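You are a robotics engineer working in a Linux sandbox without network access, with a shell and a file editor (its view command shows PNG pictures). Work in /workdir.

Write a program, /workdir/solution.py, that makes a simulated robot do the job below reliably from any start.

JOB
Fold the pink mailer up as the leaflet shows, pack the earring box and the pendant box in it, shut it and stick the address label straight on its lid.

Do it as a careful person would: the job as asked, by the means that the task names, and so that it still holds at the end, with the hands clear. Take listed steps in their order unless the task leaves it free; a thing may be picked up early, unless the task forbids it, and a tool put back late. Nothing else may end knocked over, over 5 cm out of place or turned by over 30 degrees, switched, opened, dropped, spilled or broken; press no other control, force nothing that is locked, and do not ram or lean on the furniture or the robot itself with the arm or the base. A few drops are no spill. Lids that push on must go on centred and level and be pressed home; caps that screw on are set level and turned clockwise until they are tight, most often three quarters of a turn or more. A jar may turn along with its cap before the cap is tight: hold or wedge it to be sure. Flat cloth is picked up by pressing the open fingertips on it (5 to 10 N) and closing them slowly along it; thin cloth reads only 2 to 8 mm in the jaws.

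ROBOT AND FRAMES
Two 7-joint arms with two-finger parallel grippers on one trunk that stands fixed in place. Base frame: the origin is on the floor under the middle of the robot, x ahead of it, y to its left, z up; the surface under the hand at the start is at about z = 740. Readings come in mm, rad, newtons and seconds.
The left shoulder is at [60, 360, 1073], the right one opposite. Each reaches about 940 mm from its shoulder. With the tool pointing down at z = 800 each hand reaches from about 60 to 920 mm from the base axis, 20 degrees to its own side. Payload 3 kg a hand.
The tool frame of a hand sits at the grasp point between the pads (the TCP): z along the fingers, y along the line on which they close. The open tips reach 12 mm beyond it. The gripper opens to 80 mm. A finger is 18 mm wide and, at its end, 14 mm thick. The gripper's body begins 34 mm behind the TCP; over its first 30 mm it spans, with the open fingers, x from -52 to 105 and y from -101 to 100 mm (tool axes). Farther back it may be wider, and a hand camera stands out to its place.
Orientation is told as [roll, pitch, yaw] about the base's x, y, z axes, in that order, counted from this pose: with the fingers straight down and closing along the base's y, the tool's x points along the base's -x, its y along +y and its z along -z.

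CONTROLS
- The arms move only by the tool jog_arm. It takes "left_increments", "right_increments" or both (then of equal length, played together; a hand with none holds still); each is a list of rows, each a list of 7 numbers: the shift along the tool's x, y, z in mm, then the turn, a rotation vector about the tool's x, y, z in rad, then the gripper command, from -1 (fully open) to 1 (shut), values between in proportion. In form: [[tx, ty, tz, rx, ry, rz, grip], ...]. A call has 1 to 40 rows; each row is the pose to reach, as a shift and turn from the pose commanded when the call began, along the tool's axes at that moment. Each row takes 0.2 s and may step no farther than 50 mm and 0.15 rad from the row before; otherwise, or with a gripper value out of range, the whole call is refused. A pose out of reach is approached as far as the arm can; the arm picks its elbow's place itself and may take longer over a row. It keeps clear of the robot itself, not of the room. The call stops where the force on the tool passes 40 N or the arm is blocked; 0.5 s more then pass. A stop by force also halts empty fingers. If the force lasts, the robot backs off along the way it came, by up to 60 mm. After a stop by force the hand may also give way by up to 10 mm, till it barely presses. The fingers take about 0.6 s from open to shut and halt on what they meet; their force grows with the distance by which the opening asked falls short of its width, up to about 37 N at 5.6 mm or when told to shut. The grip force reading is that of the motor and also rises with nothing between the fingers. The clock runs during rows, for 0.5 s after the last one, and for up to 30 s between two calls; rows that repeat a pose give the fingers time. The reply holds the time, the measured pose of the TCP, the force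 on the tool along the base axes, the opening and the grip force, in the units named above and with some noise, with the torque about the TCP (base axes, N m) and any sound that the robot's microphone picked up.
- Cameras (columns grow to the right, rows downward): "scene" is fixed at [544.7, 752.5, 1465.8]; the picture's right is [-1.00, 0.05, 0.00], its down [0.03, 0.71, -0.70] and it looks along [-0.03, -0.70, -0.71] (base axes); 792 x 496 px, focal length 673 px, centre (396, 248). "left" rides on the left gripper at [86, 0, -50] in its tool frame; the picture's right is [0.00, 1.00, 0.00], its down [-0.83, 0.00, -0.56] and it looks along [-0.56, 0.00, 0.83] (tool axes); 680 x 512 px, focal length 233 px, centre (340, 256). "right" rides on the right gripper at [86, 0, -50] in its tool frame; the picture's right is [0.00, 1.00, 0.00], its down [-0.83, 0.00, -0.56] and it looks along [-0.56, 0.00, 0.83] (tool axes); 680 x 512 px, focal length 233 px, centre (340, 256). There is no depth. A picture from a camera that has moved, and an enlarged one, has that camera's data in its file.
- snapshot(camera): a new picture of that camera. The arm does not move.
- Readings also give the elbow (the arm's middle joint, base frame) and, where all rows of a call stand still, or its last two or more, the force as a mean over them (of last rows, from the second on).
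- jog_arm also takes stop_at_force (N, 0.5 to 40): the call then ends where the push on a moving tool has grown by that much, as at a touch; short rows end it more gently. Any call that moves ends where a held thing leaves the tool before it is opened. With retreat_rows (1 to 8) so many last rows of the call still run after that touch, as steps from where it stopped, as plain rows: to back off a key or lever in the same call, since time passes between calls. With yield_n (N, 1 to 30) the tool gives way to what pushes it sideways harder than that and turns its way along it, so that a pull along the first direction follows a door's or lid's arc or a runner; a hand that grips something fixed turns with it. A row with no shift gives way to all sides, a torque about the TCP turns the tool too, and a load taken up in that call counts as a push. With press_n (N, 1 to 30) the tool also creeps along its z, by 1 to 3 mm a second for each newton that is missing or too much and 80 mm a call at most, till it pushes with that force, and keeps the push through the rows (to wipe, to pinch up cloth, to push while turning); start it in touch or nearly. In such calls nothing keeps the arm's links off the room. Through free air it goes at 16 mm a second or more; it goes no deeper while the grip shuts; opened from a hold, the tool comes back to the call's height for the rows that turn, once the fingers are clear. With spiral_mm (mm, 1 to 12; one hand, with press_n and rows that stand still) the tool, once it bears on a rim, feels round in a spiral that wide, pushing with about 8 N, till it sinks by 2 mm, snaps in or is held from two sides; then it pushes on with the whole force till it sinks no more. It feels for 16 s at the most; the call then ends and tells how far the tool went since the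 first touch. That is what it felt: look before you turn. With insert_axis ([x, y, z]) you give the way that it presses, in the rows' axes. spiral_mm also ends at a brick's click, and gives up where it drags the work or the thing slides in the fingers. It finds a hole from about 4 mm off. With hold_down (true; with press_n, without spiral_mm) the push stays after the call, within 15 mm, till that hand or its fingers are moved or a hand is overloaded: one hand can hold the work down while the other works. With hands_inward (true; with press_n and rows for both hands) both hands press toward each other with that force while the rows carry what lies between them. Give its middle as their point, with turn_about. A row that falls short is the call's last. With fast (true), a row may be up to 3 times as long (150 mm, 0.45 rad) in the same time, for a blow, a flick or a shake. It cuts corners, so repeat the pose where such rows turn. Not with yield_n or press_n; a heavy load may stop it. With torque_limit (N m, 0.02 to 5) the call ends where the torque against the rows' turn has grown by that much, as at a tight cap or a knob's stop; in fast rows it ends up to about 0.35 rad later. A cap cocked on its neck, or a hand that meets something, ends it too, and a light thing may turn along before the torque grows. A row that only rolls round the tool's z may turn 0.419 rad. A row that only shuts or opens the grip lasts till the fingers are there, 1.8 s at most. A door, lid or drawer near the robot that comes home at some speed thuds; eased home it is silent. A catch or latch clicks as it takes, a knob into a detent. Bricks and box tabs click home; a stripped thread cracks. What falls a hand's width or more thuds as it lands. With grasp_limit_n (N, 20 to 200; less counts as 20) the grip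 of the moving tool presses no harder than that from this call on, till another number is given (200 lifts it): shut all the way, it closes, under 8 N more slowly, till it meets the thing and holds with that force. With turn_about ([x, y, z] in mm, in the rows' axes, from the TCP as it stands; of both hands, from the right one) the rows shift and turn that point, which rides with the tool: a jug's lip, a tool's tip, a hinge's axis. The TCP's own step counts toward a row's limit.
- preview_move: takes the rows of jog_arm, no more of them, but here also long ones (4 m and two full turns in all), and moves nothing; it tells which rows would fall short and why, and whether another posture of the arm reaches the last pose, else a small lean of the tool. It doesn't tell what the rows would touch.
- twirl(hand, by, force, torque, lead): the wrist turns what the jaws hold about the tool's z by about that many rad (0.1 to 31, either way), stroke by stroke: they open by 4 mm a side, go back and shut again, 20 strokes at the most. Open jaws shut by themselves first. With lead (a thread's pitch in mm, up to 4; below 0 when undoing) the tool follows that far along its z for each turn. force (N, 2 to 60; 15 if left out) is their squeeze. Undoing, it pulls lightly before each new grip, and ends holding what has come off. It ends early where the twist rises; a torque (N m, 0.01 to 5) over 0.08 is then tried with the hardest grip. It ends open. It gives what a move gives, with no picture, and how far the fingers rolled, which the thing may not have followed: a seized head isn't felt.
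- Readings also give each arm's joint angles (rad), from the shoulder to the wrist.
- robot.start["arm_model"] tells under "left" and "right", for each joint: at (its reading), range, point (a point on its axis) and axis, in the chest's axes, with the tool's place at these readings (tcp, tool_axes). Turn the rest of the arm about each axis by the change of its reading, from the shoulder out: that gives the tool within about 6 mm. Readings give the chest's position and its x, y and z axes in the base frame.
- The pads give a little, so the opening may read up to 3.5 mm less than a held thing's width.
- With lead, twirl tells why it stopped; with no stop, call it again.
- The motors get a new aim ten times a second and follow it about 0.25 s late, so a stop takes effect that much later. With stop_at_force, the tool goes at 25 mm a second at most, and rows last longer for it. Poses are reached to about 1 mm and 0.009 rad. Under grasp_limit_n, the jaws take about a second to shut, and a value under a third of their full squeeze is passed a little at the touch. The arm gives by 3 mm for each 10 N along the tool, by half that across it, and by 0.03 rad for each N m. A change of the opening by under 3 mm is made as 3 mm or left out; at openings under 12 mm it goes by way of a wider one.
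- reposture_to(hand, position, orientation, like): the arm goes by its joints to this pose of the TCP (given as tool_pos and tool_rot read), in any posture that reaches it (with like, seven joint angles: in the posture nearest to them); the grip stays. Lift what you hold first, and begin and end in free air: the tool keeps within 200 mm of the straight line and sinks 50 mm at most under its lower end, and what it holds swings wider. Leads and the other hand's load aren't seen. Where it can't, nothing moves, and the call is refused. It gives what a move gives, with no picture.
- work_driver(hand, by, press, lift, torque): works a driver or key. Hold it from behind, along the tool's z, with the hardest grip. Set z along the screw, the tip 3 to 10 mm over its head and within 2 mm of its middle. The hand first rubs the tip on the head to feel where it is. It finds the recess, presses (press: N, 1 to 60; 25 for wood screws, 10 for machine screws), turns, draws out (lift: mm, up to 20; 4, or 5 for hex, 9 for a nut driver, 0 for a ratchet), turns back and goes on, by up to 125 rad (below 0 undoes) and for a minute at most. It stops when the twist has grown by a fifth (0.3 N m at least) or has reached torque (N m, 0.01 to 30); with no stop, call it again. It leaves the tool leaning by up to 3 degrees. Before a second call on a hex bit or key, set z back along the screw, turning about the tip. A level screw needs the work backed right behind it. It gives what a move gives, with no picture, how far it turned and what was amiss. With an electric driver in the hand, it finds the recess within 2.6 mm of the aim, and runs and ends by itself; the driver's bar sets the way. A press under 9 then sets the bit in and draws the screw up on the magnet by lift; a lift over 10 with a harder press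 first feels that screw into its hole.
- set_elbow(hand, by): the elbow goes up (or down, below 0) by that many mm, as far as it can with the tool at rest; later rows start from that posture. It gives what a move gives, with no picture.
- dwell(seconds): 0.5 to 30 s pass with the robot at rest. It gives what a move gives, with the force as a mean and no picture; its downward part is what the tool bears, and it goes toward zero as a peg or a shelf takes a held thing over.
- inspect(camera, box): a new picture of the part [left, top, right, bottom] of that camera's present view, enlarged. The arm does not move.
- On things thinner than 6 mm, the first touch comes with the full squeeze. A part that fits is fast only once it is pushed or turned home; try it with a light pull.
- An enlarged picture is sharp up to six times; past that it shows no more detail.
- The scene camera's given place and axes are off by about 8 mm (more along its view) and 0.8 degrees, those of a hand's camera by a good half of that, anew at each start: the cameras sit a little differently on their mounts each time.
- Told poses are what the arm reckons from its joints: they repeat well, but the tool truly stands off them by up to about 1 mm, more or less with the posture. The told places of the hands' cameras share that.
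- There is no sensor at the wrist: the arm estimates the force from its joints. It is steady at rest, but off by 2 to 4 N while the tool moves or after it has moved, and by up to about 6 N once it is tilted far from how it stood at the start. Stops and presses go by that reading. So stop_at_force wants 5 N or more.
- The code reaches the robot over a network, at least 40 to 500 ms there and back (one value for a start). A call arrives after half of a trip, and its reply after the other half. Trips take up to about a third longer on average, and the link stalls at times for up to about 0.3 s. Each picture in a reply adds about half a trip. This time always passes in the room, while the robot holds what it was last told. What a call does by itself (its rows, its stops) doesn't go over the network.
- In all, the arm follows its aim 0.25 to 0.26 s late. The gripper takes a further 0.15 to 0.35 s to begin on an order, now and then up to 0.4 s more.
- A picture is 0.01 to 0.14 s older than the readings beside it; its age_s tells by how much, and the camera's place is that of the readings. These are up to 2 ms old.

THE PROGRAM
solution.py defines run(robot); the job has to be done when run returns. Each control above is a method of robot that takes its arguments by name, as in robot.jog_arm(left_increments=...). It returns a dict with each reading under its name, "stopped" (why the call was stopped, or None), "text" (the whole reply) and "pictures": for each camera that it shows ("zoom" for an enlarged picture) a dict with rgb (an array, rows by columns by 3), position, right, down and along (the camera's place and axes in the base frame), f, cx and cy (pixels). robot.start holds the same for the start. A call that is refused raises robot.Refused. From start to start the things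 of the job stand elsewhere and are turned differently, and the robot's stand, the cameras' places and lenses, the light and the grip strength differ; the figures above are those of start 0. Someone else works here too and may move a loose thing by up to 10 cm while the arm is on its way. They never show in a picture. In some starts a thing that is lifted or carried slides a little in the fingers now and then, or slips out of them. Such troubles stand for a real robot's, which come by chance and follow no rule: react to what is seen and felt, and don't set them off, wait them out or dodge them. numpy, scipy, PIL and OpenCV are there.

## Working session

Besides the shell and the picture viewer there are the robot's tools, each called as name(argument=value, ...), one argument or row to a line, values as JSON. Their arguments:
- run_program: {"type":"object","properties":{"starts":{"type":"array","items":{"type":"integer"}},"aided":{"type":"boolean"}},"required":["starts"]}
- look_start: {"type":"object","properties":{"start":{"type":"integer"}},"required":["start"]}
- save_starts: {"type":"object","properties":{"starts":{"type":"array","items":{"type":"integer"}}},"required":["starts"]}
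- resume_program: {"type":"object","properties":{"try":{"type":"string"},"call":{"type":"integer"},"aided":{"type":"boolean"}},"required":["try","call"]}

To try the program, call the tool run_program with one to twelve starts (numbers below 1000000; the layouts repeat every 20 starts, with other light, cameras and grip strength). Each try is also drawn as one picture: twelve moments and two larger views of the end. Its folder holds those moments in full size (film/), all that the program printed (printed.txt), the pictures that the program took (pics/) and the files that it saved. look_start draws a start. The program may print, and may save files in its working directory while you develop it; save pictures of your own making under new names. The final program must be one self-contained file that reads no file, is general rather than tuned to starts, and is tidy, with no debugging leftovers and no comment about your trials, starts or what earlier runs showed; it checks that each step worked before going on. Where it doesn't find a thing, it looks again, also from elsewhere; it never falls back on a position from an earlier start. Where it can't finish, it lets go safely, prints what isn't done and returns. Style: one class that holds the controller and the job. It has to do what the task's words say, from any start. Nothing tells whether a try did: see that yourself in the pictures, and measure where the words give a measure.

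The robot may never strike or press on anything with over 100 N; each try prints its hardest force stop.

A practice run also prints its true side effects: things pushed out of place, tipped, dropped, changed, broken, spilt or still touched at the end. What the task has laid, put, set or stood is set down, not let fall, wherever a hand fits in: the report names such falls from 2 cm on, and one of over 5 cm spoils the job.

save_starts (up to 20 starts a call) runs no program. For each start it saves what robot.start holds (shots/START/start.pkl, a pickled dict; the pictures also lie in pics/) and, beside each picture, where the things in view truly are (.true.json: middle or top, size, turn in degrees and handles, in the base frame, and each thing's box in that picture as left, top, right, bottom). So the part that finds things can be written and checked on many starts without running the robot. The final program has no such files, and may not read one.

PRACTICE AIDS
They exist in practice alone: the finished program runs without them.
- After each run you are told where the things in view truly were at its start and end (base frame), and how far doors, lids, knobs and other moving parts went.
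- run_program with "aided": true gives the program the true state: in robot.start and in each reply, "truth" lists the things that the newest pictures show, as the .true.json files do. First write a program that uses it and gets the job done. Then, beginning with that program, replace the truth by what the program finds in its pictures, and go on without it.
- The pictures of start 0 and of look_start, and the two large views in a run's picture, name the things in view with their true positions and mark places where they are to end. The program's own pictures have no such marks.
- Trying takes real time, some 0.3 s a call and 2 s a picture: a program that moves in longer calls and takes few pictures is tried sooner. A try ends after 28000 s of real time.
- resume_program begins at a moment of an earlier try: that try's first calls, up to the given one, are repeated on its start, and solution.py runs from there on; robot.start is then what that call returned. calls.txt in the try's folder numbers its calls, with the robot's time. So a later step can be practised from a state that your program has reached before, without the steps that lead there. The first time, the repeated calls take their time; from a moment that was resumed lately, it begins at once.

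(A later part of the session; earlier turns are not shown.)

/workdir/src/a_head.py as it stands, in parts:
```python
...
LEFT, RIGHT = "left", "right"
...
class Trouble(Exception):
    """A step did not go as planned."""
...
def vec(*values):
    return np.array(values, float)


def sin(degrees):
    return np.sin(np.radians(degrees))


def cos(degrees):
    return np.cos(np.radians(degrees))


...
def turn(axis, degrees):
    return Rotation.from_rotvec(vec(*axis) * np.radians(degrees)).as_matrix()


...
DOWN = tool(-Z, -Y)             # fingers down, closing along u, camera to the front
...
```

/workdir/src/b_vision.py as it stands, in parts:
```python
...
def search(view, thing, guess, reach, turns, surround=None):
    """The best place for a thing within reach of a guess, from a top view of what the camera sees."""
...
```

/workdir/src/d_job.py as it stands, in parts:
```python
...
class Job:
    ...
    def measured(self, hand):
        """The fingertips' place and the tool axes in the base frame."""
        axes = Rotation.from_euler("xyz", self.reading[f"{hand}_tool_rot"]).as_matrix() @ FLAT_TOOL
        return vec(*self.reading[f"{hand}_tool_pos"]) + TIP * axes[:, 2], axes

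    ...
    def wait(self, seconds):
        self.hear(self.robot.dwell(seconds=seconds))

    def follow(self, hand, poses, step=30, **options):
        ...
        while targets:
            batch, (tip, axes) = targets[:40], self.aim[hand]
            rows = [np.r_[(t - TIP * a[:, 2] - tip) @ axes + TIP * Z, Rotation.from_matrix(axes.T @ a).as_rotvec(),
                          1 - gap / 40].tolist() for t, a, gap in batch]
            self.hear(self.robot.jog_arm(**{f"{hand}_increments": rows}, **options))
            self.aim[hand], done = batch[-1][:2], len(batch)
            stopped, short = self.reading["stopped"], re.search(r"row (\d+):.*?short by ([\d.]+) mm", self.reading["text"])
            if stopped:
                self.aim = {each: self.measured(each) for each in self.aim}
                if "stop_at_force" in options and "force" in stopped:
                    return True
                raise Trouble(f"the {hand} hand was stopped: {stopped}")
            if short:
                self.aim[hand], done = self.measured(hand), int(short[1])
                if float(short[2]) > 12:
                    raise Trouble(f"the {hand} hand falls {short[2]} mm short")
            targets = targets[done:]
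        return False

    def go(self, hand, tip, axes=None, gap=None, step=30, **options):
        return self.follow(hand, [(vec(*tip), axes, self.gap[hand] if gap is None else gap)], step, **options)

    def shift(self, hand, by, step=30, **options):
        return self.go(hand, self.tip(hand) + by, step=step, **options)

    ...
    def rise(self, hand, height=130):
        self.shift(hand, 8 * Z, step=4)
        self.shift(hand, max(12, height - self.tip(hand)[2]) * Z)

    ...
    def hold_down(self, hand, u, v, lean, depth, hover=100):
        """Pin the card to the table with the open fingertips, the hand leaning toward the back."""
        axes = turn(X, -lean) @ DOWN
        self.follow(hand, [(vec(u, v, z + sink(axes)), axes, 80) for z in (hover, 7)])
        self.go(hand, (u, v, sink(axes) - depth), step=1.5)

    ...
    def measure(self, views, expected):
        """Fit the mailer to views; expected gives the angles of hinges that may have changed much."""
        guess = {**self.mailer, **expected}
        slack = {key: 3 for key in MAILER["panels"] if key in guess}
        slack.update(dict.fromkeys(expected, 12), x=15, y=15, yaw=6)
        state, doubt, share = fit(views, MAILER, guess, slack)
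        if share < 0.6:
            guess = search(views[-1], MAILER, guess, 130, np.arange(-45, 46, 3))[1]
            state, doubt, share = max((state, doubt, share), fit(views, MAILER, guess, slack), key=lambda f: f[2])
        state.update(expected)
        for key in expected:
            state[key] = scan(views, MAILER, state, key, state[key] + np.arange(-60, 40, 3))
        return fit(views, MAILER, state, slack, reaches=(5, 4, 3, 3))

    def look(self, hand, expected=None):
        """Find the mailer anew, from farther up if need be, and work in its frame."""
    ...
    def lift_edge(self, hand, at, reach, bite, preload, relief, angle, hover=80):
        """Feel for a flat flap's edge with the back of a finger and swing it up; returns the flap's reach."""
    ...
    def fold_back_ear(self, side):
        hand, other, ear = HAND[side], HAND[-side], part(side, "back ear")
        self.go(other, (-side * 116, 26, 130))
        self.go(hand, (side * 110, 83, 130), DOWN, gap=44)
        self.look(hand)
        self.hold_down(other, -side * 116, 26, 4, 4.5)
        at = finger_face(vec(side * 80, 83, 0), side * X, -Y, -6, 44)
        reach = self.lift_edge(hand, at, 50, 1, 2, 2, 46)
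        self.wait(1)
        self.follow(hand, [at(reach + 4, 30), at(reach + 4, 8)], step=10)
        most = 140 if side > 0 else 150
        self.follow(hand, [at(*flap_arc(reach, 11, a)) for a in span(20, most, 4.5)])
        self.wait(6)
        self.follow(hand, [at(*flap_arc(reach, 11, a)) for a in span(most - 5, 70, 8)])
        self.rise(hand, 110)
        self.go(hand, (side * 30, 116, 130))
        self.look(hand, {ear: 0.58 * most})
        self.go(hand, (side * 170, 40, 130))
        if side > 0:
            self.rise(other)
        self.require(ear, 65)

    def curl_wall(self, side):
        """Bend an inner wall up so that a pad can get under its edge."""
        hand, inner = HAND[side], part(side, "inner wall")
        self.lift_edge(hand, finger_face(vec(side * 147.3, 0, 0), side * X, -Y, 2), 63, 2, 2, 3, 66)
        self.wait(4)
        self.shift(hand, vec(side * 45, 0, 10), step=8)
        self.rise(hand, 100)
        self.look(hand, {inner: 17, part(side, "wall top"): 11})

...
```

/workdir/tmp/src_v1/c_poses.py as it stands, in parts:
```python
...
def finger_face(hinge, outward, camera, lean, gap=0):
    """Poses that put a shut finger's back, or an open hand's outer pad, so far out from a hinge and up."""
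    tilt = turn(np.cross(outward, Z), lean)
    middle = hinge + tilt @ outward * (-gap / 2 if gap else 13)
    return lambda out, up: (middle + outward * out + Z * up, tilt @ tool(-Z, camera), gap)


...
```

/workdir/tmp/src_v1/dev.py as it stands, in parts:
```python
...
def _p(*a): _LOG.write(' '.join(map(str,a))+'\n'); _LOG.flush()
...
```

resume_program(
  try="059_start0",
  call=38,
  aided=true,
)

```text
start 0: the program ran to its end; ended at 225 s after 67 calls; force stops 0; side effects: none; picture: runs/062_start0/film.png
truly, at the start (base frame, mm): pink mailer middle [499.0, -15.0, 741.0], turned -111.0 degrees; earring box middle [484.0, 326.0, 760.0], turned -101.0 degrees; pink mailer inside top [503.0, -16.0, 743.0], turned -111.0 degrees; pendant box middle [592.0, 306.0, 760.0], turned -101.0 degrees; address label middle [504.0, -295.0, 815.0], turned -115.0 degrees; order board middle [543.0, 315.0, 745.0], turned -101.0 degrees; label feeder middle [543.0, -313.0, 777.0], turned -115.0 degrees; pink mailer right inner wall middle [436.0, -185.0, 741.0], turned to 0.0 degrees (shut 90.0, open 0.0); pink mailer right wall top middle [447.0, -153.0, 741.0], turned to 0.0 degrees (shut 90.0, open 0.0); pink mailer right outer wall middle [459.0, -122.0, 741.0], turned to -0.0 degrees (shut 90.0, open 0.0); pink mailer right back ear middle [541.0, -141.0, 741.0], turned to 0.0 degrees (shut 90.0, open 0.0); pink mailer left inner wall middle [563.0, 155.0, 741.0], turned to 0.0 degrees (shut 90.0, open 0.0); pink mailer right front ear middle [385.0, -83.0, 741.0], turned to -0.0 degrees (shut 90.0, open 0.0); pink mailer right lid wing middle [623.0, -162.0, 741.0], turned to 0.0 degrees (shut 90.0, open 0.0); pink mailer left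 wall top middle [551.0, 124.0, 741.0], turned to 0.0 degrees (shut 90.0, open 0.0); pink mailer back wall middle [579.0, -45.0, 741.0], turned to -0.0 degrees (shut 90.0, open 0.0)
truly, at the end (base frame, mm): pink mailer middle [429.0, -5.0, 742.0], turned -83.0 degrees; earring box middle [484.0, 326.0, 760.0], turned -101.0 degrees; pink mailer inside top [433.0, -4.0, 743.0], turned -83.0 degrees; pendant box middle [592.0, 306.0, 760.0], turned -101.0 degrees; address label middle [504.0, -295.0, 815.0], turned -115.0 degrees; pink mailer left outer wall middle [414.0, 108.0, 742.0], turned to 0.0 degrees (shut 90.0, open 0.0); pink mailer left front ear middle [355.0, 90.0, 770.0], turned to -13.1 degrees (shut 90.0, open 0.0); pink mailer right inner wall middle [451.0, -185.0, 742.0], turned to -0.1 degrees (shut 90.0, open 0.0); pink mailer left wall top middle [410.0, 142.0, 742.0], turned to -0.1 degrees (shut 90.0, open 0.0); pink mailer right wall top middle [447.0, -152.0, 742.0], turned to -0.0 degrees (shut 90.0, open 0.0); pink mailer left back ear middle [498.0, 108.0, 742.0], turned to 0.0 degrees (shut 90.0, open 0.0); pink mailer right outer wall middle [443.0, -118.0, 742.0], turned to 0.1 degrees (shut 90.0, open 0.0); pink mailer left inner wall middle [406.0, 175.0, 742.0], turned to 0.1 degrees (shut 90.0, open 0.0); pink mailer right front ear middle [406.0, -89.0, 772.0], turned to 87.7 degrees (shut 90.0, open 0.0); pink mailer right back ear middle [524.0, -98.0, 742.0], turned to 0.2 degrees (shut 90.0, open 0.0); pink mailer front wall middle [373.0, -12.0, 772.0], turned to 85.5 degrees (shut 90.0, open 0.0)
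truly, parts that move: pink mailer right inner wall turns from 90 (shut) to 0 (open) degrees: 0 at the start, -0.1 to 0 on the way, -0.1 at the end; pink mailer right wall top turns from 90 (shut) to 0 (open) degrees: 0 at the start, 0 to 0.1 on the way, -0 at the end; pink mailer right outer wall turns from 90 (shut) to 0 (open) degrees: -0 at the start, -0 to 0.1 on the way, 0.1 at the end; pink mailer right back ear turns from 90 (shut) to 0 (open) degrees: 0 at the start, 0 to 0.2 on the way, 0.2 at the end; pink mailer left inner wall turns from 90 (shut) to 0 (open) degrees: 0 at the start, 0 to 0.1 on the way, 0.1 at the end; pink mailer right front ear turns from 90 (shut) to 0 (open) degrees: -0 at the start, -27.9 to 148.7 on the way, 87.7 at the end; pink mailer right lid wing turns from 90 (shut) to 0 (open) degrees: 0 at the start, 0 to 0 on the way, 0 at the end; pink mailer left wall top turns from 90 (shut) to 0 (open) degrees: 0 at the start, -0.1 to 0 on the way, -0.1 at the end
Could not fold the right back ear in: the right back ear stands at 50 degrees
Not done: fold the right back ear in; fold the left front ear in; fold the left back ear in; crease the left wall; raise the back wall and lock the left wall; turn the right back ear in again; lock the right wall; set the mailer square; pack the pendant box; pack the earring box; fold the tuck flap and the right lid wing; fold the left lid wing; shut the lid; stick the label on; press the label down
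```

```bash
cd /workdir; cat > lv <<'E'
#!/bin/bash
# ./lv RUN_START [pattern] [width] : stage, look and trouble lines (or lines matching the pattern)
r=${1%_*}; s=${1#*_}; f=$(printf "/workdir/runs/%03d_start%s/log.txt" $((10#$r)) $s)
if [ -z "$2" ]; then grep -vE '^ m#|^PRINT Not done' $f; grep -E '^ m#.*(heard|short|stop|force)' $f | sed 's/hand out of reach, approached as far as the arm can//'; else grep -E "$2" $f; fi | sed -e 's/  */ /g' -e 's/\[ /[/g' | cut -c1-${3:-220}
E
./lv 62_0
```

```text
=== 2 fold the front wall up #38 t=68
 L#42 fold_front_wall:811 r sh0.88 (425.9,-4.8,-82.5)±0.1 err[-0.1 -0.8 -0.5] tilt0
 L#57 fold_front_wall:819 l sh0.96 (428.1,-3.1,-83.0)±0.2 err[0.1 0.9 -0. ] tilt0 fw*=87±0/87 lfe*=-12±0/-13 rfe*=-15±12/-13
=== 3 fold the right front ear in #57 t=116
 L#62 fold_front_ear:827 r sh0.95 (428.5,-5.3,-83.1)±0.2 err[0.5 -1.3 -0.1] tilt0 rfe*=-13±0/-13
 L#77 fold_front_ear:840 r sh0.88 (429.0,-5.2,-83.1)±0.1 err[1. -0.2 -0.1] tilt0 fw*=86±0/86 rfe*=88±0/88
=== 4 fold the right back ear in #78 t=173
 L#82 fold_back_ear:848 r sh0.92 (428.0,-5.3,-83.1)±0.2 err[-0. -0.3 -0.1] tilt0
 L#99 fold_back_ear:860 r sh0.79 (428.2,-5.9,-83.0)±0.3 err[-0.8 -0.9 0. ] tilt0 rbe*=50±1/0
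PRINT Could not fold the right back ear in: the right back ear stands at 50 degrees
mounts {'left': array([1.2, 1.7, -1.5, -0. , 0.4, 0.5]), 'right': array([2.5, -1.2, 0.1, -0.2, -0.5, 0.3])} t=223
```

```bash
cd /workdir; ./lv 62_0 'm#(8[3-9]|9[0-7])'
```

```text
 m#83 hold_down:646,fold_back_ear:849 l[-116. 26. 7.6] e[-0.1 -0.4 -0.6] F[-3 -1 2] g79.8 oF[1 -1 1] q4:0.58 
 m#84 hold_down:647,fold_back_ear:849 l[-116. 26. -3.9] e[0.1 -0. 7.3] F[-6 -7 22] g79.8 oF[2 -1 1] q4:0.58 
 m#85 lift_edge:792,fold_back_ear:851 r[114.1 83. 7.3] e[0. -0.7 0.4] F[1 -1 1] g44.2 oF[-7 -7 22] q4:0.75 
 m#86 lift_edge:793,fold_back_ear:851 r[114.1 83. 2.8] e[0.1 -0.4 1.4] F[1 0 3] g44.2 oF[-6 -6 22] q4:0.76 
 m#87 lift_edge:796,fold_back_ear:851 r[106.1 83. 2.8] e[1.3 -0.8 1.3] F[4 -1 4] g44.8 oF[-6 -6 21] q4:0.77 
 m#88 lift_edge:796,fold_back_ear:851 r[105.1 83. 2.8] e[2.2 -0.6 1.2] F[6 -1 4] g44.8 oF[-6 -6 21] q4:0.77 
 m#89 lift_edge:804,fold_back_ear:851 r[94. 83. 37.8] e[0.3 -0.5 0.2] F[1 -2 0] g44.2 oF[-6 -6 21] q4:0.76 
 m#91 fold_back_ear:853 r[111.3 83. 10.3] e[0.3 -0.7 0.3] F[0 0 1] g44.2 oF[-6 -7 22] q4:0.75 
 m#92 fold_back_ear:855 r[29.8 83. 29.5] e[0.4 -1.1 0.6] F[0 -1 1] g44.2 oF[-6 -6 21] q4:0.86 
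 m#94 fold_back_ear:857 r[76.4 83. 38.5] e[-0.2 -0.7 0.6] F[-1 0 1] g44.2 oF[-6 -5 21] q4:0.78 
 m#95 fold_back_ear:858 r[76.4 83. 46.5] e[0.5 -0.4 0.3] F[0 0 -1] g44.2 oF[-5 -5 20] q4:0.77 
 m#96 fold_back_ear:858 r[76.4 83. 110. ] e[0.1 -0.1 0.2] F[-1 1 1] g44.2 oF[-6 -5 20] q4:0.75 
 m#97 fold_back_ear:859 r[30. 116. 130.] e[0.6 -0.2 -0.3] F[0 0 0] g44.2 oF[-5 -5 21] q4:0.94 
```

```bash
cd /workdir; cat > /tmp/x.py <<'E'
def exp(s):
    s.go(LEFT, (-116, 26, 130)); s.go(RIGHT, (110, 83, 130), DOWN, gap=44); s.look(RIGHT)
    s.hold_down(LEFT, -116, 26, 4, 4.5)
    for gap,lean,bite,pre,yaw in ((80,-2.5,1.5,2,0),(80,-2.5,1.5,3.5,0),(44,-6,1,3.5,0),(0,2,2,2,0),(0,12,2,2,0),(0,20,2,2,0),(0,20,2,3.5,0),(0,2,2,2,-35),(0,12,2,3,-35)):
        at0=finger_face(vec(80,83,0),X,-Y,lean,gap)
        if gap==0 and (lean<15 and yaw==0): at0=finger_face(vec(-80,83,0),-X,-Y,lean,gap); continue
        def at(o,u):
            t,a,g=at0(o,u)
            if yaw: a=turn(Y,-lean)@turn(Z,yaw)@DOWN; t=t+X*(13*cos(yaw)+9*abs(sin(yaw))-13)
            return t,a,g
        try:
            r=s.lift_edge(RIGHT,at,50,bite,pre,2,14,hover=30)
            s.robot.snapshot(camera='right'); _p('TRY',gap,lean,bite,pre,yaw,'reach',r,s.robot.fresh.get('pink mailer right back ear',{}).get('now'))
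        except Trouble as e: _p('TRY',gap,lean,bite,pre,yaw,e)
        s.shift(RIGHT,vec(5,0,12),step=4); s.wait(1)
E
./mk2 x 62_0 4
```

```text
resume 062_start0 call 78
```

resume_program(
  try="062_start0",
  call=78,
  aided=true,
)

```text
start 0: the program ran to its end; ended at 260 s after 56 calls; force stops 0; side effects: order box is still touched; order box left inner is still touched; picture: runs/063_start0/film.png
truly, at the start (base frame, mm): pink mailer middle [499.0, -15.0, 741.0], turned -111.0 degrees; earring box middle [484.0, 326.0, 760.0], turned -101.0 degrees; pink mailer inside top [503.0, -16.0, 743.0], turned -111.0 degrees; pendant box middle [592.0, 306.0, 760.0], turned -101.0 degrees; address label middle [504.0, -295.0, 815.0], turned -115.0 degrees; order board middle [543.0, 315.0, 745.0], turned -101.0 degrees; label feeder middle [543.0, -313.0, 777.0], turned -115.0 degrees; pink mailer right inner wall middle [436.0, -185.0, 741.0], turned to 0.0 degrees (shut 90.0, open 0.0); pink mailer right wall top middle [447.0, -153.0, 741.0], turned to 0.0 degrees (shut 90.0, open 0.0); pink mailer right outer wall middle [459.0, -122.0, 741.0], turned to -0.0 degrees (shut 90.0, open 0.0); pink mailer right back ear middle [541.0, -141.0, 741.0], turned to 0.0 degrees (shut 90.0, open 0.0); pink mailer left inner wall middle [563.0, 155.0, 741.0], turned to 0.0 degrees (shut 90.0, open 0.0); pink mailer right front ear middle [385.0, -83.0, 741.0], turned to -0.0 degrees (shut 90.0, open 0.0); pink mailer right lid wing middle [623.0, -162.0, 741.0], turned to 0.0 degrees (shut 90.0, open 0.0); pink mailer left wall top middle [551.0, 124.0, 741.0], turned to 0.0 degrees (shut 90.0, open 0.0); pink mailer back wall middle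 [579.0, -45.0, 741.0], turned to -0.0 degrees (shut 90.0, open 0.0)
truly, at the end (base frame, mm): pink mailer middle [429.0, -5.0, 742.0], turned -83.0 degrees; earring box middle [484.0, 326.0, 760.0], turned -101.0 degrees; pink mailer inside top [433.0, -4.0, 743.0], turned -83.0 degrees; pendant box middle [592.0, 306.0, 760.0], turned -101.0 degrees; address label middle [504.0, -295.0, 815.0], turned -115.0 degrees; pink mailer left outer wall middle [415.0, 108.0, 742.0], turned to -0.0 degrees (shut 90.0, open 0.0); pink mailer left wall top middle [411.0, 142.0, 741.0], turned to -0.2 degrees (shut 90.0, open 0.0); pink mailer right back ear middle [525.0, -97.0, 742.0], turned to 0.0 degrees (shut 90.0, open 0.0); pink mailer left back ear middle [499.0, 108.0, 742.0], turned to 0.1 degrees (shut 90.0, open 0.0); pink mailer left inner wall middle [407.0, 175.0, 741.0], turned to 0.2 degrees (shut 90.0, open 0.0); pink mailer right wall top middle [448.0, -151.0, 742.0], turned to -0.0 degrees (shut 90.0, open 0.0); pink mailer left front ear middle [355.0, 90.0, 770.0], turned to -13.1 degrees (shut 90.0, open 0.0); pink mailer right outer wall middle [444.0, -118.0, 742.0], turned to 0.1 degrees (shut 90.0, open 0.0); pink mailer right inner wall middle [452.0, -184.0, 742.0], turned to -0.1 degrees (shut 90.0, open 0.0); pink mailer right lid wing middle [608.0, -78.0, 742.0], turned to 0.0 degrees (shut 90.0, open 0.0); pink mailer back wall middle [513.0, 6.0, 742.0], turned to 0.0 degrees (shut 90.0, open 0.0)
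truly, parts that move: pink mailer right inner wall turns from 90 (shut) to 0 (open) degrees: 0 at the start, -0.1 to 0 on the way, -0.1 at the end; pink mailer right wall top turns from 90 (shut) to 0 (open) degrees: 0 at the start, 0 to 0.1 on the way, -0 at the end; pink mailer right outer wall turns from 90 (shut) to 0 (open) degrees: -0 at the start, -0 to 0.1 on the way, 0.1 at the end; pink mailer right back ear turns from 90 (shut) to 0 (open) degrees: 0 at the start, 0 to 12.3 on the way, 0 at the end; pink mailer left inner wall turns from 90 (shut) to 0 (open) degrees: 0 at the start, 0 to 0.2 on the way, 0.2 at the end; pink mailer right front ear turns from 90 (shut) to 0 (open) degrees: -0 at the start, -27.9 to 148.7 on the way, 87.7 at the end; pink mailer right lid wing turns from 90 (shut) to 0 (open) degrees: 0 at the start, 0 to 0 on the way, 0 at the end; pink mailer left wall top turns from 90 (shut) to 0 (open) degrees: 0 at the start, -0.2 to 0 on the way, -0.2 at the end
```

```bash
cd /workdir; ./lv 63_0 'TRY|lift_edge:(796|804)|Error' 130
```

```text
 m#87 lift_edge:796,exp:1212 r[88. 83. 1.7] e[1.7 -1.1 1. ] F[5 -1 4] g80.1 oF[-7 -7 25] q4:0.81 
 m#88 lift_edge:804,exp:1212 r[87.6 83. 12.8] e[1.4 -1. -0.7] F[4 1 0] g80.1 oF[-7 -7 25] q4:0.81 
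TRY 80 -2.5 1.5 2 0 reach 49.72637620477509 11.0
 m#94 lift_edge:796,exp:1212 r[86.5 83. 1.7] e[3.1 -0.4 0.8] F[7 -1 4] g80.1 oF[-7 -7 24] q4:0.82 
 m#95 lift_edge:804,exp:1212 r[86.4 83. 12.6] e[2.5 -0.5 -0.7] F[5 1 1] g80.1 oF[-6 -7 24] q4:0.81 
TRY 80 -2.5 1.5 3.5 0 reach 49.61126373672555 10.9
 m#101 lift_edge:796,exp:1212 r[104.6 83. 2.8] e[2.8 -0.4 1.2] F[4 -1 3] g44.8 oF[-4 -5 23] q4:0.77 
 m#102 lift_edge:796,exp:1212 r[103.6 83. 2.8] e[3.6 -0.4 1.2] F[6 0 3] g44.8 oF[-4 -5 23] q4:0.77 
 m#103 lift_edge:804,exp:1212 r[104. 83. 13.5] e[2.7 -0.3 -0.5] F[4 0 0] g44.5 oF[-4 -5 23] q4:0.77 
TRY 44 -6 1 3.5 0 reach 49.09526879581878 9.7
 m#109 lift_edge:796,exp:1212 r[140.2 83. 3.9] e[2.8 -0.5 1. ] F[6 -1 6] g0.0 oF[-4 -5 23] q4:0.88 
 m#110 lift_edge:804,exp:1212 r[140.7 83. 15.3] e[0.8 -0.5 -0.4] F[3 1 1] g0.0 oF[-4 -5 23] q4:0.87 
TRY 0 20 2 2 0 reach 50.76015242600447 11.8
 m#116 lift_edge:796,exp:1212 r[138.7 83. 3.9] e[4. -0.3 1.3] F[9 -1 6] g0.0 oF[-4 -5 23] q4:0.88 
 m#117 lift_edge:804,exp:1212 r[139.4 83. 15. ] e[1.8 -0.4 -0. ] F[3 2 0] g0.0 oF[-4 -5 23] q4:0.87 
TRY 0 20 2 3.5 0 reach 50.49731427341333 12.0
 m#123 lift_edge:796,exp:1212 r[143.8 83. -0. ] e[1.6 -0.4 1. ] F[6 0 3] g0.0 oF[-7 -5 24] q4:0.76 
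 m#124 lift_edge:804,exp:1212 r[143.2 83. 11. ] e[1.1 -0.4 0.3] F[2 0 0] g0.0 oF[-6 -5 23] q4:0.75 
TRY 0 2 2 2 -35 reach 49.64616820950866 12.3
 m#130 lift_edge:796,exp:1212 r[142.5 83. 2.2] e[3.2 -0.4 1.4] F[7 1 5] g0.0 oF[-6 -5 24] q7:0.80 
 m#131 lift_edge:804,exp:1212 r[142.8 83. 13.2] e[1.8 -0.4 -1.1] F[4 1 1] g0.0 oF[-6 -5 24] q7:0.80 
TRY 0 12 2 3 -35 reach 50.151921073609756 10.2
```

```bash
cd /workdir; python3 - <<'E'
p='src/d_job.py'; s=open(p).read()
s=s.replace("state[key] + np.arange(-60, 40, 3))","range(-30 if \"front ear\" in key else 0, 125, 3))")
s=s.replace('''        at = finger_face(vec(side * 80, 83, 0), side * X, -Y, -6, 44)
        reach = self.lift_edge(hand, at, 50, 1, 2, 2, 46)
        self.wait(1)
''','''        reach = self.lift_edge(hand, finger_face(vec(side * 80, 83, 0), side * X, -Y, -2.5, 80), 50, 1.5, 3.2, 1, 46)
        self.wait(1)
        at = finger_face(vec(side * 80, 83, 0), side * X, -Y, 0, 46)
        self.shift(hand, vec(side * 15, 0, 0), step=5)
''').replace("self.go(hand, (side * 110, 83, 130), DOWN, gap=44)","self.go(hand, (side * 110, 83, 130), DOWN, gap=80)")
s=s.replace("side * X, -Y, 2), 63, 2, 2, 3, 66)","side * X, -Y, 2), 63, 2, 2.6, 3, 66)")
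s=s.replace('''        self.rise(hand, 110)
        self.go(hand, (side * 30, 116, 130))
        self.look(hand, {ear: 0.58 * most})
        self.go(hand, (side * 170, 40, 130))
''','''        self.rise(hand, 110)
        self.go(hand, (side * 70, 130, 120))
        self.look(hand, {ear: 0.58 * most})
        self.go(hand, (side * 170, 40, 130))
''')
open(p,'w').write(s)
E
./mk2 62_0 4 19
```

```text
resume 062_start0 call 78
```

resume_program(
  try="062_start0",
  call=78,
  aided=true,
)

```text
start 0: the program ran to its end; ended at 431 s after 111 calls; force stops 0; side effects: order box right back ear is still touched; order box left inner is still touched; order box left roll is still touched; picture: runs/064_start0/film.png
truly, at the start (base frame, mm): pink mailer middle [499.0, -15.0, 741.0], turned -111.0 degrees; earring box middle [484.0, 326.0, 760.0], turned -101.0 degrees; pink mailer inside top [503.0, -16.0, 743.0], turned -111.0 degrees; pendant box middle [592.0, 306.0, 760.0], turned -101.0 degrees; address label middle [504.0, -295.0, 815.0], turned -115.0 degrees; order board middle [543.0, 315.0, 745.0], turned -101.0 degrees; label feeder middle [543.0, -313.0, 777.0], turned -115.0 degrees; pink mailer right inner wall middle [436.0, -185.0, 741.0], turned to 0.0 degrees (shut 90.0, open 0.0); pink mailer right wall top middle [447.0, -153.0, 741.0], turned to 0.0 degrees (shut 90.0, open 0.0); pink mailer right outer wall middle [459.0, -122.0, 741.0], turned to -0.0 degrees (shut 90.0, open 0.0); pink mailer right back ear middle [541.0, -141.0, 741.0], turned to 0.0 degrees (shut 90.0, open 0.0); pink mailer left inner wall middle [563.0, 155.0, 741.0], turned to 0.0 degrees (shut 90.0, open 0.0); pink mailer right front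 ear middle [385.0, -83.0, 741.0], turned to -0.0 degrees (shut 90.0, open 0.0); pink mailer right lid wing middle [623.0, -162.0, 741.0], turned to 0.0 degrees (shut 90.0, open 0.0); pink mailer left wall top middle [551.0, 124.0, 741.0], turned to 0.0 degrees (shut 90.0, open 0.0); pink mailer back wall middle [579.0, -45.0, 741.0], turned to -0.0 degrees (shut 90.0, open 0.0)
truly, at the end (base frame, mm): pink mailer middle [506.0, 30.0, 742.0], turned -80.0 degrees; earring box middle [484.0, 326.0, 760.0], turned -101.0 degrees; pink mailer inside top [510.0, 31.0, 743.0], turned -80.0 degrees; pendant box middle [592.0, 306.0, 760.0], turned -101.0 degrees; pink mailer left outer wall middle [492.0, 112.0, 772.0], turned to 90.4 degrees (shut 90.0, open 0.0); pink mailer left inner wall middle [493.0, 103.0, 777.0], turned to 123.5 degrees (shut 90.0, open 0.0); pink mailer right back ear middle [560.0, -57.0, 771.0], turned to 47.5 degrees (shut 90.0, open 0.0); pink mailer left front ear middle [461.0, 103.0, 772.0], turned to 90.0 degrees (shut 90.0, open 0.0); pink mailer left wall top middle [492.0, 109.0, 805.0], turned to 49.4 degrees (shut 90.0, open 0.0); pink mailer right outer wall middle [527.0, -82.0, 742.0], turned to 0.1 degrees (shut 90.0, open 0.0); pink mailer right front ear middle [489.0, -55.0, 772.0], turned to 87.5 degrees (shut 90.0, open 0.0); pink mailer right wall top middle [533.0, -115.0, 742.0], turned to -0.1 degrees (shut 90.0, open 0.0); pink mailer right lid wing middle [580.0, -52.0, 855.0], turned to 0.6 degrees (shut 90.0, open 0.0); pink mailer right inner wall middle [538.0, -148.0, 742.0], turned to 0.1 degrees (shut 90.0, open 0.0); pink mailer front wall middle [451.0, 21.0, 772.0], turned to 86.2 degrees (shut 90.0,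 open 0.0); pink mailer back wall middle [561.0, 40.0, 772.0], turned to 87.9 degrees (shut 90.0, open 0.0)
truly, parts that move: pink mailer right inner wall turns from 90 (shut) to 0 (open) degrees: 0 at the start, -0.1 to 0.2 on the way, 0.1 at the end; pink mailer right wall top turns from 90 (shut) to 0 (open) degrees: 0 at the start, -0.2 to 0 on the way, -0.1 at the end; pink mailer right outer wall turns from 90 (shut) to 0 (open) degrees: -0 at the start, -0 to 0.1 on the way, 0.1 at the end; pink mailer right back ear turns from 90 (shut) to 0 (open) degrees: 0 at the start, 0 to 139.9 on the way, 47.5 at the end; pink mailer left inner wall turns from 90 (shut) to 0 (open) degrees: 0 at the start, 0 to 136.5 on the way, 123.5 at the end; pink mailer right front ear turns from 90 (shut) to 0 (open) degrees: -0 at the start, -0 to 87.7 on the way, 87.5 at the end; pink mailer right lid wing turns from 90 (shut) to 0 (open) degrees: 0 at the start, 0 to 0.6 on the way, 0.6 at the end; pink mailer left wall top turns from 90 (shut) to 0 (open) degrees: 0 at the start, -0.1 to 49.8 on the way, 49.4 at the end
Could not raise the back wall and lock the left wall: the left hand was stopped: stopped in row 8 (left hand): the held thing left the tool; the commanded pose is now the measured one
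Not done: raise the back wall and lock the left wall; turn the right back ear in again; lock the right wall; set the mailer square; pack the pendant box; pack the earring box; fold the tuck flap and the right lid wing; fold the left lid wing; shut the lid; stick the label on; press the label down
```

```bash
cd /workdir; ./lv 64_0
```

```text
=== 4 fold the right back ear in #78 t=173
 L#82 fold_back_ear:848 r sh0.92 (428.0,-5.2,-83.1)±0.2 err[-0. -0.2 -0.1] tilt0
 L#99 fold_back_ear:861 r sh0.92 (429.1,-5.4,-82.9)±0.2 err[0.1 -0.4 0.1] tilt0 rbe*=82±0/82
=== 5 fold the left front ear in #102 t=225
 L#107 fold_front_ear:827 l sh0.94 (429.4,-4.6,-82.8)±0.2 err[0.4 0.4 0.2] tilt0 lfe*=-14±0/-13
 L#122 fold_front_ear:840 l sh0.88 (430.2,-4.8,-82.9)±0.1 err[0.2 0.2 0.1] tilt0 fw*=87±0/86 lfe*=87±0/87
=== 6 fold the left back ear in #123 t=279
 L#127 fold_back_ear:848 l sh0.91 (428.5,-5.3,-82.9)±0.2 err[-1.5 -0.3 0.1] tilt0
 L#144 fold_back_ear:861 l sh0.96 (429.2,-5.1,-83.0)±0.2 err[-0.8 -0.1 0. ] tilt0 lbe*=88±0/88
=== 7 crease the left wall #145 t=328
 L#155 curl_wall:874,crease_left_wall:887 l sh0.88 (429.7,-6.2,-82.6)±0.2 err[-0.3 -1.2 0.4] tilt0 lwt*=6±4/4 liw*=22±5/25
 L#168 crease_left_wall:894 l sh0.90 (430.6,-4.8,-83.2)±0.3 err[-0.4 -0.8 -0.2] tilt0 low*=47±0/49 lwt*=39±5/6 liw*=48±7/76
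=== 8 raise the back wall and lock the left wall #168 t=383
 L#172 lock_left_wall:912 r sh0.94 (429.9,-5.0,-83.0)±0.2 err[-1.1 -1. 0. ] tilt0 lwt=39±3/6 liw=48±3/76
 L#180 lock_left_wall:921 l sh0.90 (508.1,29.5,-81.0)±0.2 err[0.1 -1.5 -1. ] tilt0 bw*=87±0/88 lwt=37±2/6 liw=48±2/76 rbe*=47±4/47
PRINT Could not raise the back wall and lock the left wall: the left hand was stopped: stopped in row 8 (left hand): the held thing left the tool; the commanded pose is now the measured one
mounts {'left': array([1.2, 1.7, -1.5, -0. , 0.4, 0.5]), 'right': array([2.5, -1.2, 0.1, -0.2, -0.5, 0.3])} t=429
 m#186 squeeze_wall:900,lock_left_wall:930 l[-79.2 -7.5 21.6] e[0. 0. 0.] F[0 0 3] g14.8 oF[-1 0 1] q4:0.68 stopped in row 8 (left hand): the held thing left the tool; the commanded pose is now the measured one
```

```bash
cd /workdir; python3 - <<'E'
p='src/d_job.py'; s=open(p).read()
s=s.replace('''                if "stop_at_force" in options and "force" in stopped:
                    return True
                raise Trouble(f"the {hand} hand was stopped: {stopped}")
''','''                if "stop_at_force" in options and "force" in stopped:
                    return True
                if "left the tool" not in stopped:
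                    raise Trouble(f"the {hand} hand was stopped: {stopped}")
                done = int(re.search(r"row (\\d+)", stopped)[1]) - 1
''').replace("            if short:\n","            elif short:\n")
s=s.replace("                self.aim = {each: self.measured(each) for each in self.aim}\n","                self.aim[hand] = self.measured(hand)\n")
open(p,'w').write(s)
E
./lv 64_0 'm#(15[6-9]|16[0-3]|17[3-9]|18)' 150; ./mk2 64_0 8 19
```

```text
 m#156 roll_wall:879,crease_left_wall:888 l[-260.7 -12. 17.7] e[0.3 0.2 -0.5] F[-1 0 3] g70.3 oF[2 -4 22] q4:0.27 
 m#157 roll_wall:880,crease_left_wall:888 l[-252.7 -12. 17.7] e[-1.3 0.3 0.1] F[-9 0 6] g69.2 oF[3 -4 22] q4:0.27 
 m#159 roll_wall:881,crease_left_wall:888 l[-73.5 -12. 36.9] e[0.8 -0. -0.5] F[-1 -1 5] g30.2 oF[3 -2 21] q4:0.52 
 m#161 crease_left_wall:890 l[-126. -12. 106.1] e[0.8 0.6 -0.4] F[2 -1 1] g70.0 oF[3 -3 21] q4:0.33 
 m#162 crease_left_wall:891 l[-126. -12. 114.1] e[0.6 -0.4 -0.7] F[-1 0 0] g70.0 oF[3 -3 21] q4:0.33 
 m#163 crease_left_wall:891 l[-126. -12. 150.] e[0. -0.4 -0.2] F[-1 0 0] g70.0 oF[3 -3 21] q4:0.32 
 m#173 lock_left_wall:914 r[89.7 140.7 72.8] e[0.5 0.3 -0.1] F[1 -1 2] g30.2 oF[-2 0 2] q2:0.59 
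 m#174 lock_left_wall:915 r[84.7 93.4 36.2] e[-0.1 -0.6 0.2] F[1 -1 0] g30.2 oF[-2 0 2] q2:0.70 
 m#175 lock_left_wall:916 r[84.7 93.4 36.2] e[-0.1 -0.6 0.1] F[0 -1 0] g2.2 oF[-2 0 2] q2:0.70 
 m#176 haul:657,lock_left_wall:918 r[63.8 147.2 52.3] e[-0.4 -0.9 -0. ] F[0 -1 2] g2.2 oF[-2 0 1] q2:1.06 
 m#177 lock_left_wall:919 r[103.4 28.4 40.5] e[-0.4 -0.6 0.1] F[0 1 2] g2.2 oF[-2 -1 1] q6:0.13 
 m#178 lock_left_wall:920 l[-170. -10. 140.] e[-0.3 -0.2 -0.6] F[-2 -1 1] g79.8 oF[0 0 2] q4:0.44 
 m#181 lock_left_wall:924 l[-97.2 -10. 67. ] e[0.1 -0.1 -0.5] F[-2 0 1] g79.8 oF[-1 0 1] q4:0.57 
 m#182 lock_left_wall:925 l[-94.2 -10. 57. ] e[-0.6 -0.1 0.2] F[-2 0 1] g79.8 oF[0 0 1] q4:0.60 
 m#183 lock_left_wall:927 l[-48. -10. 71.8] e[-0.5 -0.4 -0.1] F[-4 0 1] g80.1 oF[1 0 1] q6:0.62 
 m#184 lock_left_wall:928 l[-73.5 -10. 28.5] e[0.4 0. 1.1] F[1 1 4] g22.7 oF[-1 -1 1] q4:0.63 
 m#185 squeeze_wall:899,lock_left_wall:930 l[-78.7 -8. 28.5] e[0.5 0.5 0.6] F[2 1 2] g16.2 oF[-2 -1 1] q4:0.68 
 m#186 squeeze_wall:900,lock_left_wall:930 l[-79.2 -7.5 21.6] e[0. 0. 0.] F[0 0 3] g14.8 oF[-1 0 1] q4:0.68 stopped in row 8 (left hand): the held thi
resume 064_start0 call 168
```

resume_program(
  try="064_start0",
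  call=168,
  aided=true,
)

```text
start 0: the program ran to its end; ended at 436 s after 26 calls; force stops 0; side effects: order box right back ear is still touched; picture: runs/065_start0/film.png
truly, at the start (base frame, mm): pink mailer middle [499.0, -15.0, 741.0], turned -111.0 degrees; earring box middle [484.0, 326.0, 760.0], turned -101.0 degrees; pink mailer inside top [503.0, -16.0, 743.0], turned -111.0 degrees; pendant box middle [592.0, 306.0, 760.0], turned -101.0 degrees; address label middle [504.0, -295.0, 815.0], turned -115.0 degrees; order board middle [543.0, 315.0, 745.0], turned -101.0 degrees; label feeder middle [543.0, -313.0, 777.0], turned -115.0 degrees; pink mailer right inner wall middle [436.0, -185.0, 741.0], turned to 0.0 degrees (shut 90.0, open 0.0); pink mailer right wall top middle [447.0, -153.0, 741.0], turned to 0.0 degrees (shut 90.0, open 0.0); pink mailer right outer wall middle [459.0, -122.0, 741.0], turned to -0.0 degrees (shut 90.0, open 0.0); pink mailer right back ear middle [541.0, -141.0, 741.0], turned to 0.0 degrees (shut 90.0, open 0.0); pink mailer left inner wall middle [563.0, 155.0, 741.0], turned to 0.0 degrees (shut 90.0, open 0.0); pink mailer right front ear middle [385.0, -83.0, 741.0], turned to -0.0 degrees (shut 90.0, open 0.0); pink mailer right lid wing middle [623.0, -162.0, 741.0], turned to 0.0 degrees (shut 90.0, open 0.0); pink mailer left wall top middle [551.0, 124.0, 741.0], turned to 0.0 degrees (shut 90.0, open 0.0); pink mailer back wall middle [579.0, -45.0, 741.0], turned to -0.0 degrees (shut 90.0, open 0.0)
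truly, at the end (base frame, mm): pink mailer middle [508.0, 31.0, 742.0], turned -81.0 degrees; earring box middle [484.0, 326.0, 760.0], turned -101.0 degrees; pink mailer inside top [512.0, 32.0, 743.0], turned -81.0 degrees; pendant box middle [592.0, 306.0, 760.0], turned -101.0 degrees; pink mailer right back ear middle [560.0, -58.0, 771.0], turned to 46.8 degrees (shut 90.0, open 0.0); pink mailer right outer wall middle [526.0, -81.0, 742.0], turned to 0.2 degrees (shut 90.0, open 0.0); pink mailer right front ear middle [489.0, -54.0, 772.0], turned to 87.5 degrees (shut 90.0, open 0.0); pink mailer right wall top middle [532.0, -115.0, 742.0], turned to -0.1 degrees (shut 90.0, open 0.0); pink mailer right lid wing middle [580.0, -53.0, 855.0], turned to 0.6 degrees (shut 90.0, open 0.0); pink mailer left lid wing middle [550.0, 134.0, 855.0], turned to 0.0 degrees (shut 90.0, open 0.0); pink mailer right inner wall middle [537.0, -147.0, 742.0], turned to 0.1 degrees (shut 90.0, open 0.0); pink mailer left inner wall middle [493.0, 124.0, 807.0], turned to 79.1 degrees (shut 90.0, open 0.0); pink mailer tuck flap middle [568.0, 41.0, 934.0], turned to 0.0 degrees (shut 90.0, open 0.0); pink mailer lid middle [565.0, 41.0, 855.0], turned to -0.3 degrees (shut 90.0, open 0.0); pink mailer back wall middle [562.0, 40.0, 772.0], turned to 87.9 degrees (shut 90.0, open 0.0); pink mailer left wall top middle [488.0, 151.0, 793.0], turned to 28.3 degrees (shut 90.0, open 0.0)
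truly, parts that move: pink mailer right inner wall turns from 90 (shut) to 0 (open) degrees: 0 at the start, -0.1 to 0.2 on the way, 0.1 at the end; pink mailer right wall top turns from 90 (shut) to 0 (open) degrees: 0 at the start, -0.2 to 0 on the way, -0.1 at the end; pink mailer right outer wall turns from 90 (shut) to 0 (open) degrees: -0 at the start, -0 to 0.2 on the way, 0.2 at the end; pink mailer right back ear turns from 90 (shut) to 0 (open) degrees: 0 at the start, 0 to 139.9 on the way, 46.8 at the end; pink mailer left inner wall turns from 90 (shut) to 0 (open) degrees: 0 at the start, 0 to 133.6 on the way, 79.1 at the end; pink mailer right front ear turns from 90 (shut) to 0 (open) degrees: -0 at the start, -0 to 87.7 on the way, 87.5 at the end; pink mailer right lid wing turns from 90 (shut) to 0 (open) degrees: 0 at the start, 0 to 0.6 on the way, 0.6 at the end; pink mailer left wall top turns from 90 (shut) to 0 (open) degrees: 0 at the start, -0.1 to 57.4 on the way, 28.3 at the end
Could not raise the back wall and lock the left wall: the tabs do not click
Not done: raise the back wall and lock the left wall; turn the right back ear in again; lock the right wall; set the mailer square; pack the pendant box; pack the earring box; fold the tuck flap and the right lid wing; fold the left lid wing; shut the lid; stick the label on; press the label down
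```

```bash
cd /workdir; ./lv 65_0
```

```text
=== 8 raise the back wall and lock the left wall #168 t=384
 L#172 lock_left_wall:914 r sh0.95 (430.1,-4.8,-83.0)±0.2 err[-0.9 -0.8 -0. ] tilt0 lwt=39±3/6 liw=48±3/76
 L#180 lock_left_wall:923 l sh0.91 (507.6,29.2,-80.5)±0.2 err[0.6 -1.8 -0.5] tilt0 bw*=88±0/88 lwt=38±2/6 liw=48±2/76 rbe*=50±5/48
PRINT Could not raise the back wall and lock the left wall: the tabs do not click
mounts {'left': array([1.2, 1.7, -1.5, -0. , 0.4, 0.5]), 'right': array([2.5, -1.2, 0.1, -0.2, -0.5, 0.3])} t=435
```

```bash
cd /workdir; ./lv 65_0 'm#(18[4-9]|19)' 170; grep -n -i "click" runs/042_start17/log.txt | head -3 | cut -c1-250;  tail -16 runs/042_start17/log.txt | cut -c1-230 | sed 's/  */ /g'; ls runs/065_start0/film runs/065_start0/pics | tail -30
```

```text
 m#185 lock_left_wall:930 l[-73.5 -10. 28.5] e[-0.3 1.1 0.2] F[0 0 1] g22.4 oF[-1 0 2] q4:0.64 
 m#186 squeeze_wall:901,lock_left_wall:932 l[-78.7 -8. 28.5] e[-0.3 0.5 0.3] F[0 0 0] g16.5 oF[-2 -2 2] q4:0.68 
 m#187 squeeze_wall:902,lock_left_wall:932 l[-79. -8. 17.] e[0.1 0.5 5.1] F[-3 -1 14] g15.4 oF[-2 -1 1] q4:0.68 
 m#188 squeeze_wall:903,lock_left_wall:932 l[-79. -8. 17.] e[-1.8 0.9 4. ] F[-5 0 12] g9.0 oF[2 -1 2] q4:0.68 
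 m#189 squeeze_wall:904,lock_left_wall:932 l[-79. -8. 17.] e[-1.8 0.8 4.7] F[-2 0 4] g30.0 oF[0 -1 1] q4:0.68 
 m#190 squeeze_wall:905,lock_left_wall:932 l[-79. -8. 25.] e[-0.1 0.1 0. ] F[0 1 2] g30.0 oF[-1 -1 1] q4:0.68 
 m#191 squeeze_wall:905,lock_left_wall:932 l[-79. -8. 150.] e[-0.9 -0.6 -0.1] F[-2 1 1] g30.0 oF[0 0 1] q4:0.63 
74:#163 312 squeeze l[-79.  -8.  17.] e[-0.2  0.9  8.4] F[-1 -6 26] g9 oF[1 1 4] q0.7  M=[501.0, 31.0, 741.0],-83.0,0 lbe=90 lfe=90 liw=100 low=90 lwt=81 rbe=46 rfe=86 rlw=1 row=1 heard: click, click
75:#165 312  l[-79.  -8.  17.] e[-0.2  0.9  8.4] F[-1 -6 26] g9 oF[1 1 4] q0.7  M=[501.0, 31.0, 741.0],-83.0,0 lbe=90 lfe=90 liw=100 low=90 lwt=81 rbe=46 rfe=86 rlw=1 row=1 heard: click, click
#153 302 (36, 44, 10) l[-62.8 -10. 41.3] e[-0.4 0.2 0.8] F[-1 -3 2] g46 oF[2 0 4] q0.6 M=[499.0, 29.0, 741.0],-81.0,0 fw=86 lbe=89 lfe=89 liw=40 low=85 lwt=83 rbe=49 rfe=86 rlw=1 row=1
#154 302 l[-62.8 -10. 41.3] e[-0.4 0.2 0.8] F[-1 -3 2] g46 oF[2 0 4] q0.6 M=[499.0, 29.0, 741.0],-81.0,0 fw=86 lbe=89 lfe=89 liw=40 low=85 lwt=83 rbe=49 rfe=86 rlw=1 row=1
#155 303 (30, 34, 4) l[-67.5 -10. 32.7] e[-0.8 -0.1 0.5] F[ 2 -3 3] g34 oF[1 0 4] q0.6 M=[499.0, 30.0, 741.0],-82.0,0 fw=86 lbe=89 lfe=89 liw=45 low=89 lwt=98 rbe=48 rfe=86 rlw=1 row=1
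#156 303 l[-67.5 -10. 32.7] e[-0.8 -0.1 0.5] F[ 2 -3 3] g34 oF[1 0 4] q0.6 M=[499.0, 30.0, 741.0],-82.0,0 fw=86 lbe=89 lfe=89 liw=45 low=89 lwt=98 rbe=48 rfe=86 rlw=1 row=1
#157 305 (27, 22, 0) l[-73.5 -10. 28.5] e[0.7 0.1 1.1] F[ 5 -1 6] g21 oF[ 2 -1 4] q0.6 M=[500.0, 30.0, 741.0],-83.0,0 fw=86 lbe=89 lfe=90 liw=63 low=89 lwt=98 rbe=47 rfe=86 rlw=1 row=1
#158 305 l[-73.5 -10. 28.5] e[0.7 0.1 1.1] F[ 5 -1 6] g21 oF[ 2 -1 4] q0.6 M=[500.0, 30.0, 741.0],-83.0,0 fw=86 lbe=89 lfe=90 liw=63 low=89 lwt=98 rbe=47 rfe=86 rlw=1 row=1
#159 306 l[-79. -8. 28.] e[1.2 0. 1.6] F[6 1 2] g17 oF[-1 -1 5] q0.7 M=[501.0, 33.0, 742.0],-84.0,0 fw=86 lbe=89 lfe=89 liw=86 low=89 lwt=82 rbe=46 rfe=86 rlw=1 row=1
#160 306 l[-79. -8. 28.] e[1.2 0. 1.6] F[6 1 2] g17 oF[-1 -1 5] q0.7 M=[501.0, 33.0, 742.0],-84.0,0 fw=86 lbe=89 lfe=89 liw=86 low=89 lwt=82 rbe=46 rfe=86 rlw=1 row=1
#161 308 down l[-79. -8. 22.] e[1.4 0. 7.4] F[ 2 -4 18] g17 oF[-1 0 4] q0.7 M=[501.0, 33.0, 741.0],-84.0,0 fw=86 lbe=89 lfe=89 liw=87 low=89 lwt=81 rbe=46 rfe=86 rlw=1 row=1
#162 310 down l[-79. -8. 17.] e[ 1.5 0.5 10.3] F[ 2 -6 26] g17 oF[-1 0 4] q0.7 M=[501.0, 33.0, 741.0],-84.0,0 fw=86 lbe=90 lfe=89 liw=88 low=90 lwt=80 rbe=46 rfe=86 rlw=1 row=1
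#163 312 squeeze l[-79. -8. 17.] e[-0.2 0.9 8.4] F[-1 -6 26] g9 oF[1 1 4] q0.7 M=[501.0, 31.0, 741.0],-83.0,0 lbe=90 lfe=90 liw=100 low=90 lwt=81 rbe=46 rfe=86 rlw=1 row=1 heard: click, click
#165 312 l[-79. -8. 17.] e[-0.2 0.9 8.4] F[-1 -6 26] g9 oF[1 1 4] q0.7 M=[501.0, 31.0, 741.0],-83.0,0 lbe=90 lfe=90 liw=100 low=90 lwt=81 rbe=46 rfe=86 rlw=1 row=1 heard: click, click
#166 314 open l[-79. -8. 17.] e[-0. 1. 8.4] F[ 0 -2 0] g30 oF[1 0 4] q0.7 M=[501.0, 31.0, 742.0],-83.0,0 fw=88 lbe=90 lfe=90 liw=98 low=90 lwt=81 rbe=46 rfe=86 rlw=1 row=1
#167 315 l[-79. -8. 25.] e[-0.9 0. -0.2] F[1 0 1] g30 oF[2 0 4] q0.7 M=[501.0, 31.0, 742.0],-83.0,0 lbe=90 lfe=90 liw=98 low=90 lwt=81 rbe=46 rfe=86 rlw=1 row=1
#168 317 l[-79. -8. 150.] e[ 0.1 -0.7 0.2] F[ 0 -3 -1] g30 oF[2 0 4] q0.6 M=[501.0, 31.0, 742.0],-83.0,0 bw=89 lwt=81 rbe=46 rfe=86 rlw=1 row=1
#170 317 l[-79. -8. 150.] e[ 0.1 -0.7 0.2] F[ 0 -3 -1] g30 oF[2 0 4] q0.6 M=[501.0, 31.0, 742.0],-83.0,0 bw=89 lwt=81 rbe=46 rfe=86 rlw=1 row=1
runs/065_start0/film:
00_166s.png
01_185s.png
02_195s.png
03_222s.png
04_251s.png
05_279s.png
06_294s.png
07_328s.png
08_370s.png
09_413s.png
10_435s.png
11_436s.png

runs/065_start0/pics:
209_left.json
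209_left.png
213_right.json
213_right.png
222_left.json
222_left.png
236_left.json
236_left.png
237_right.json
237_right.png
238_scene.json
238_scene.png
```

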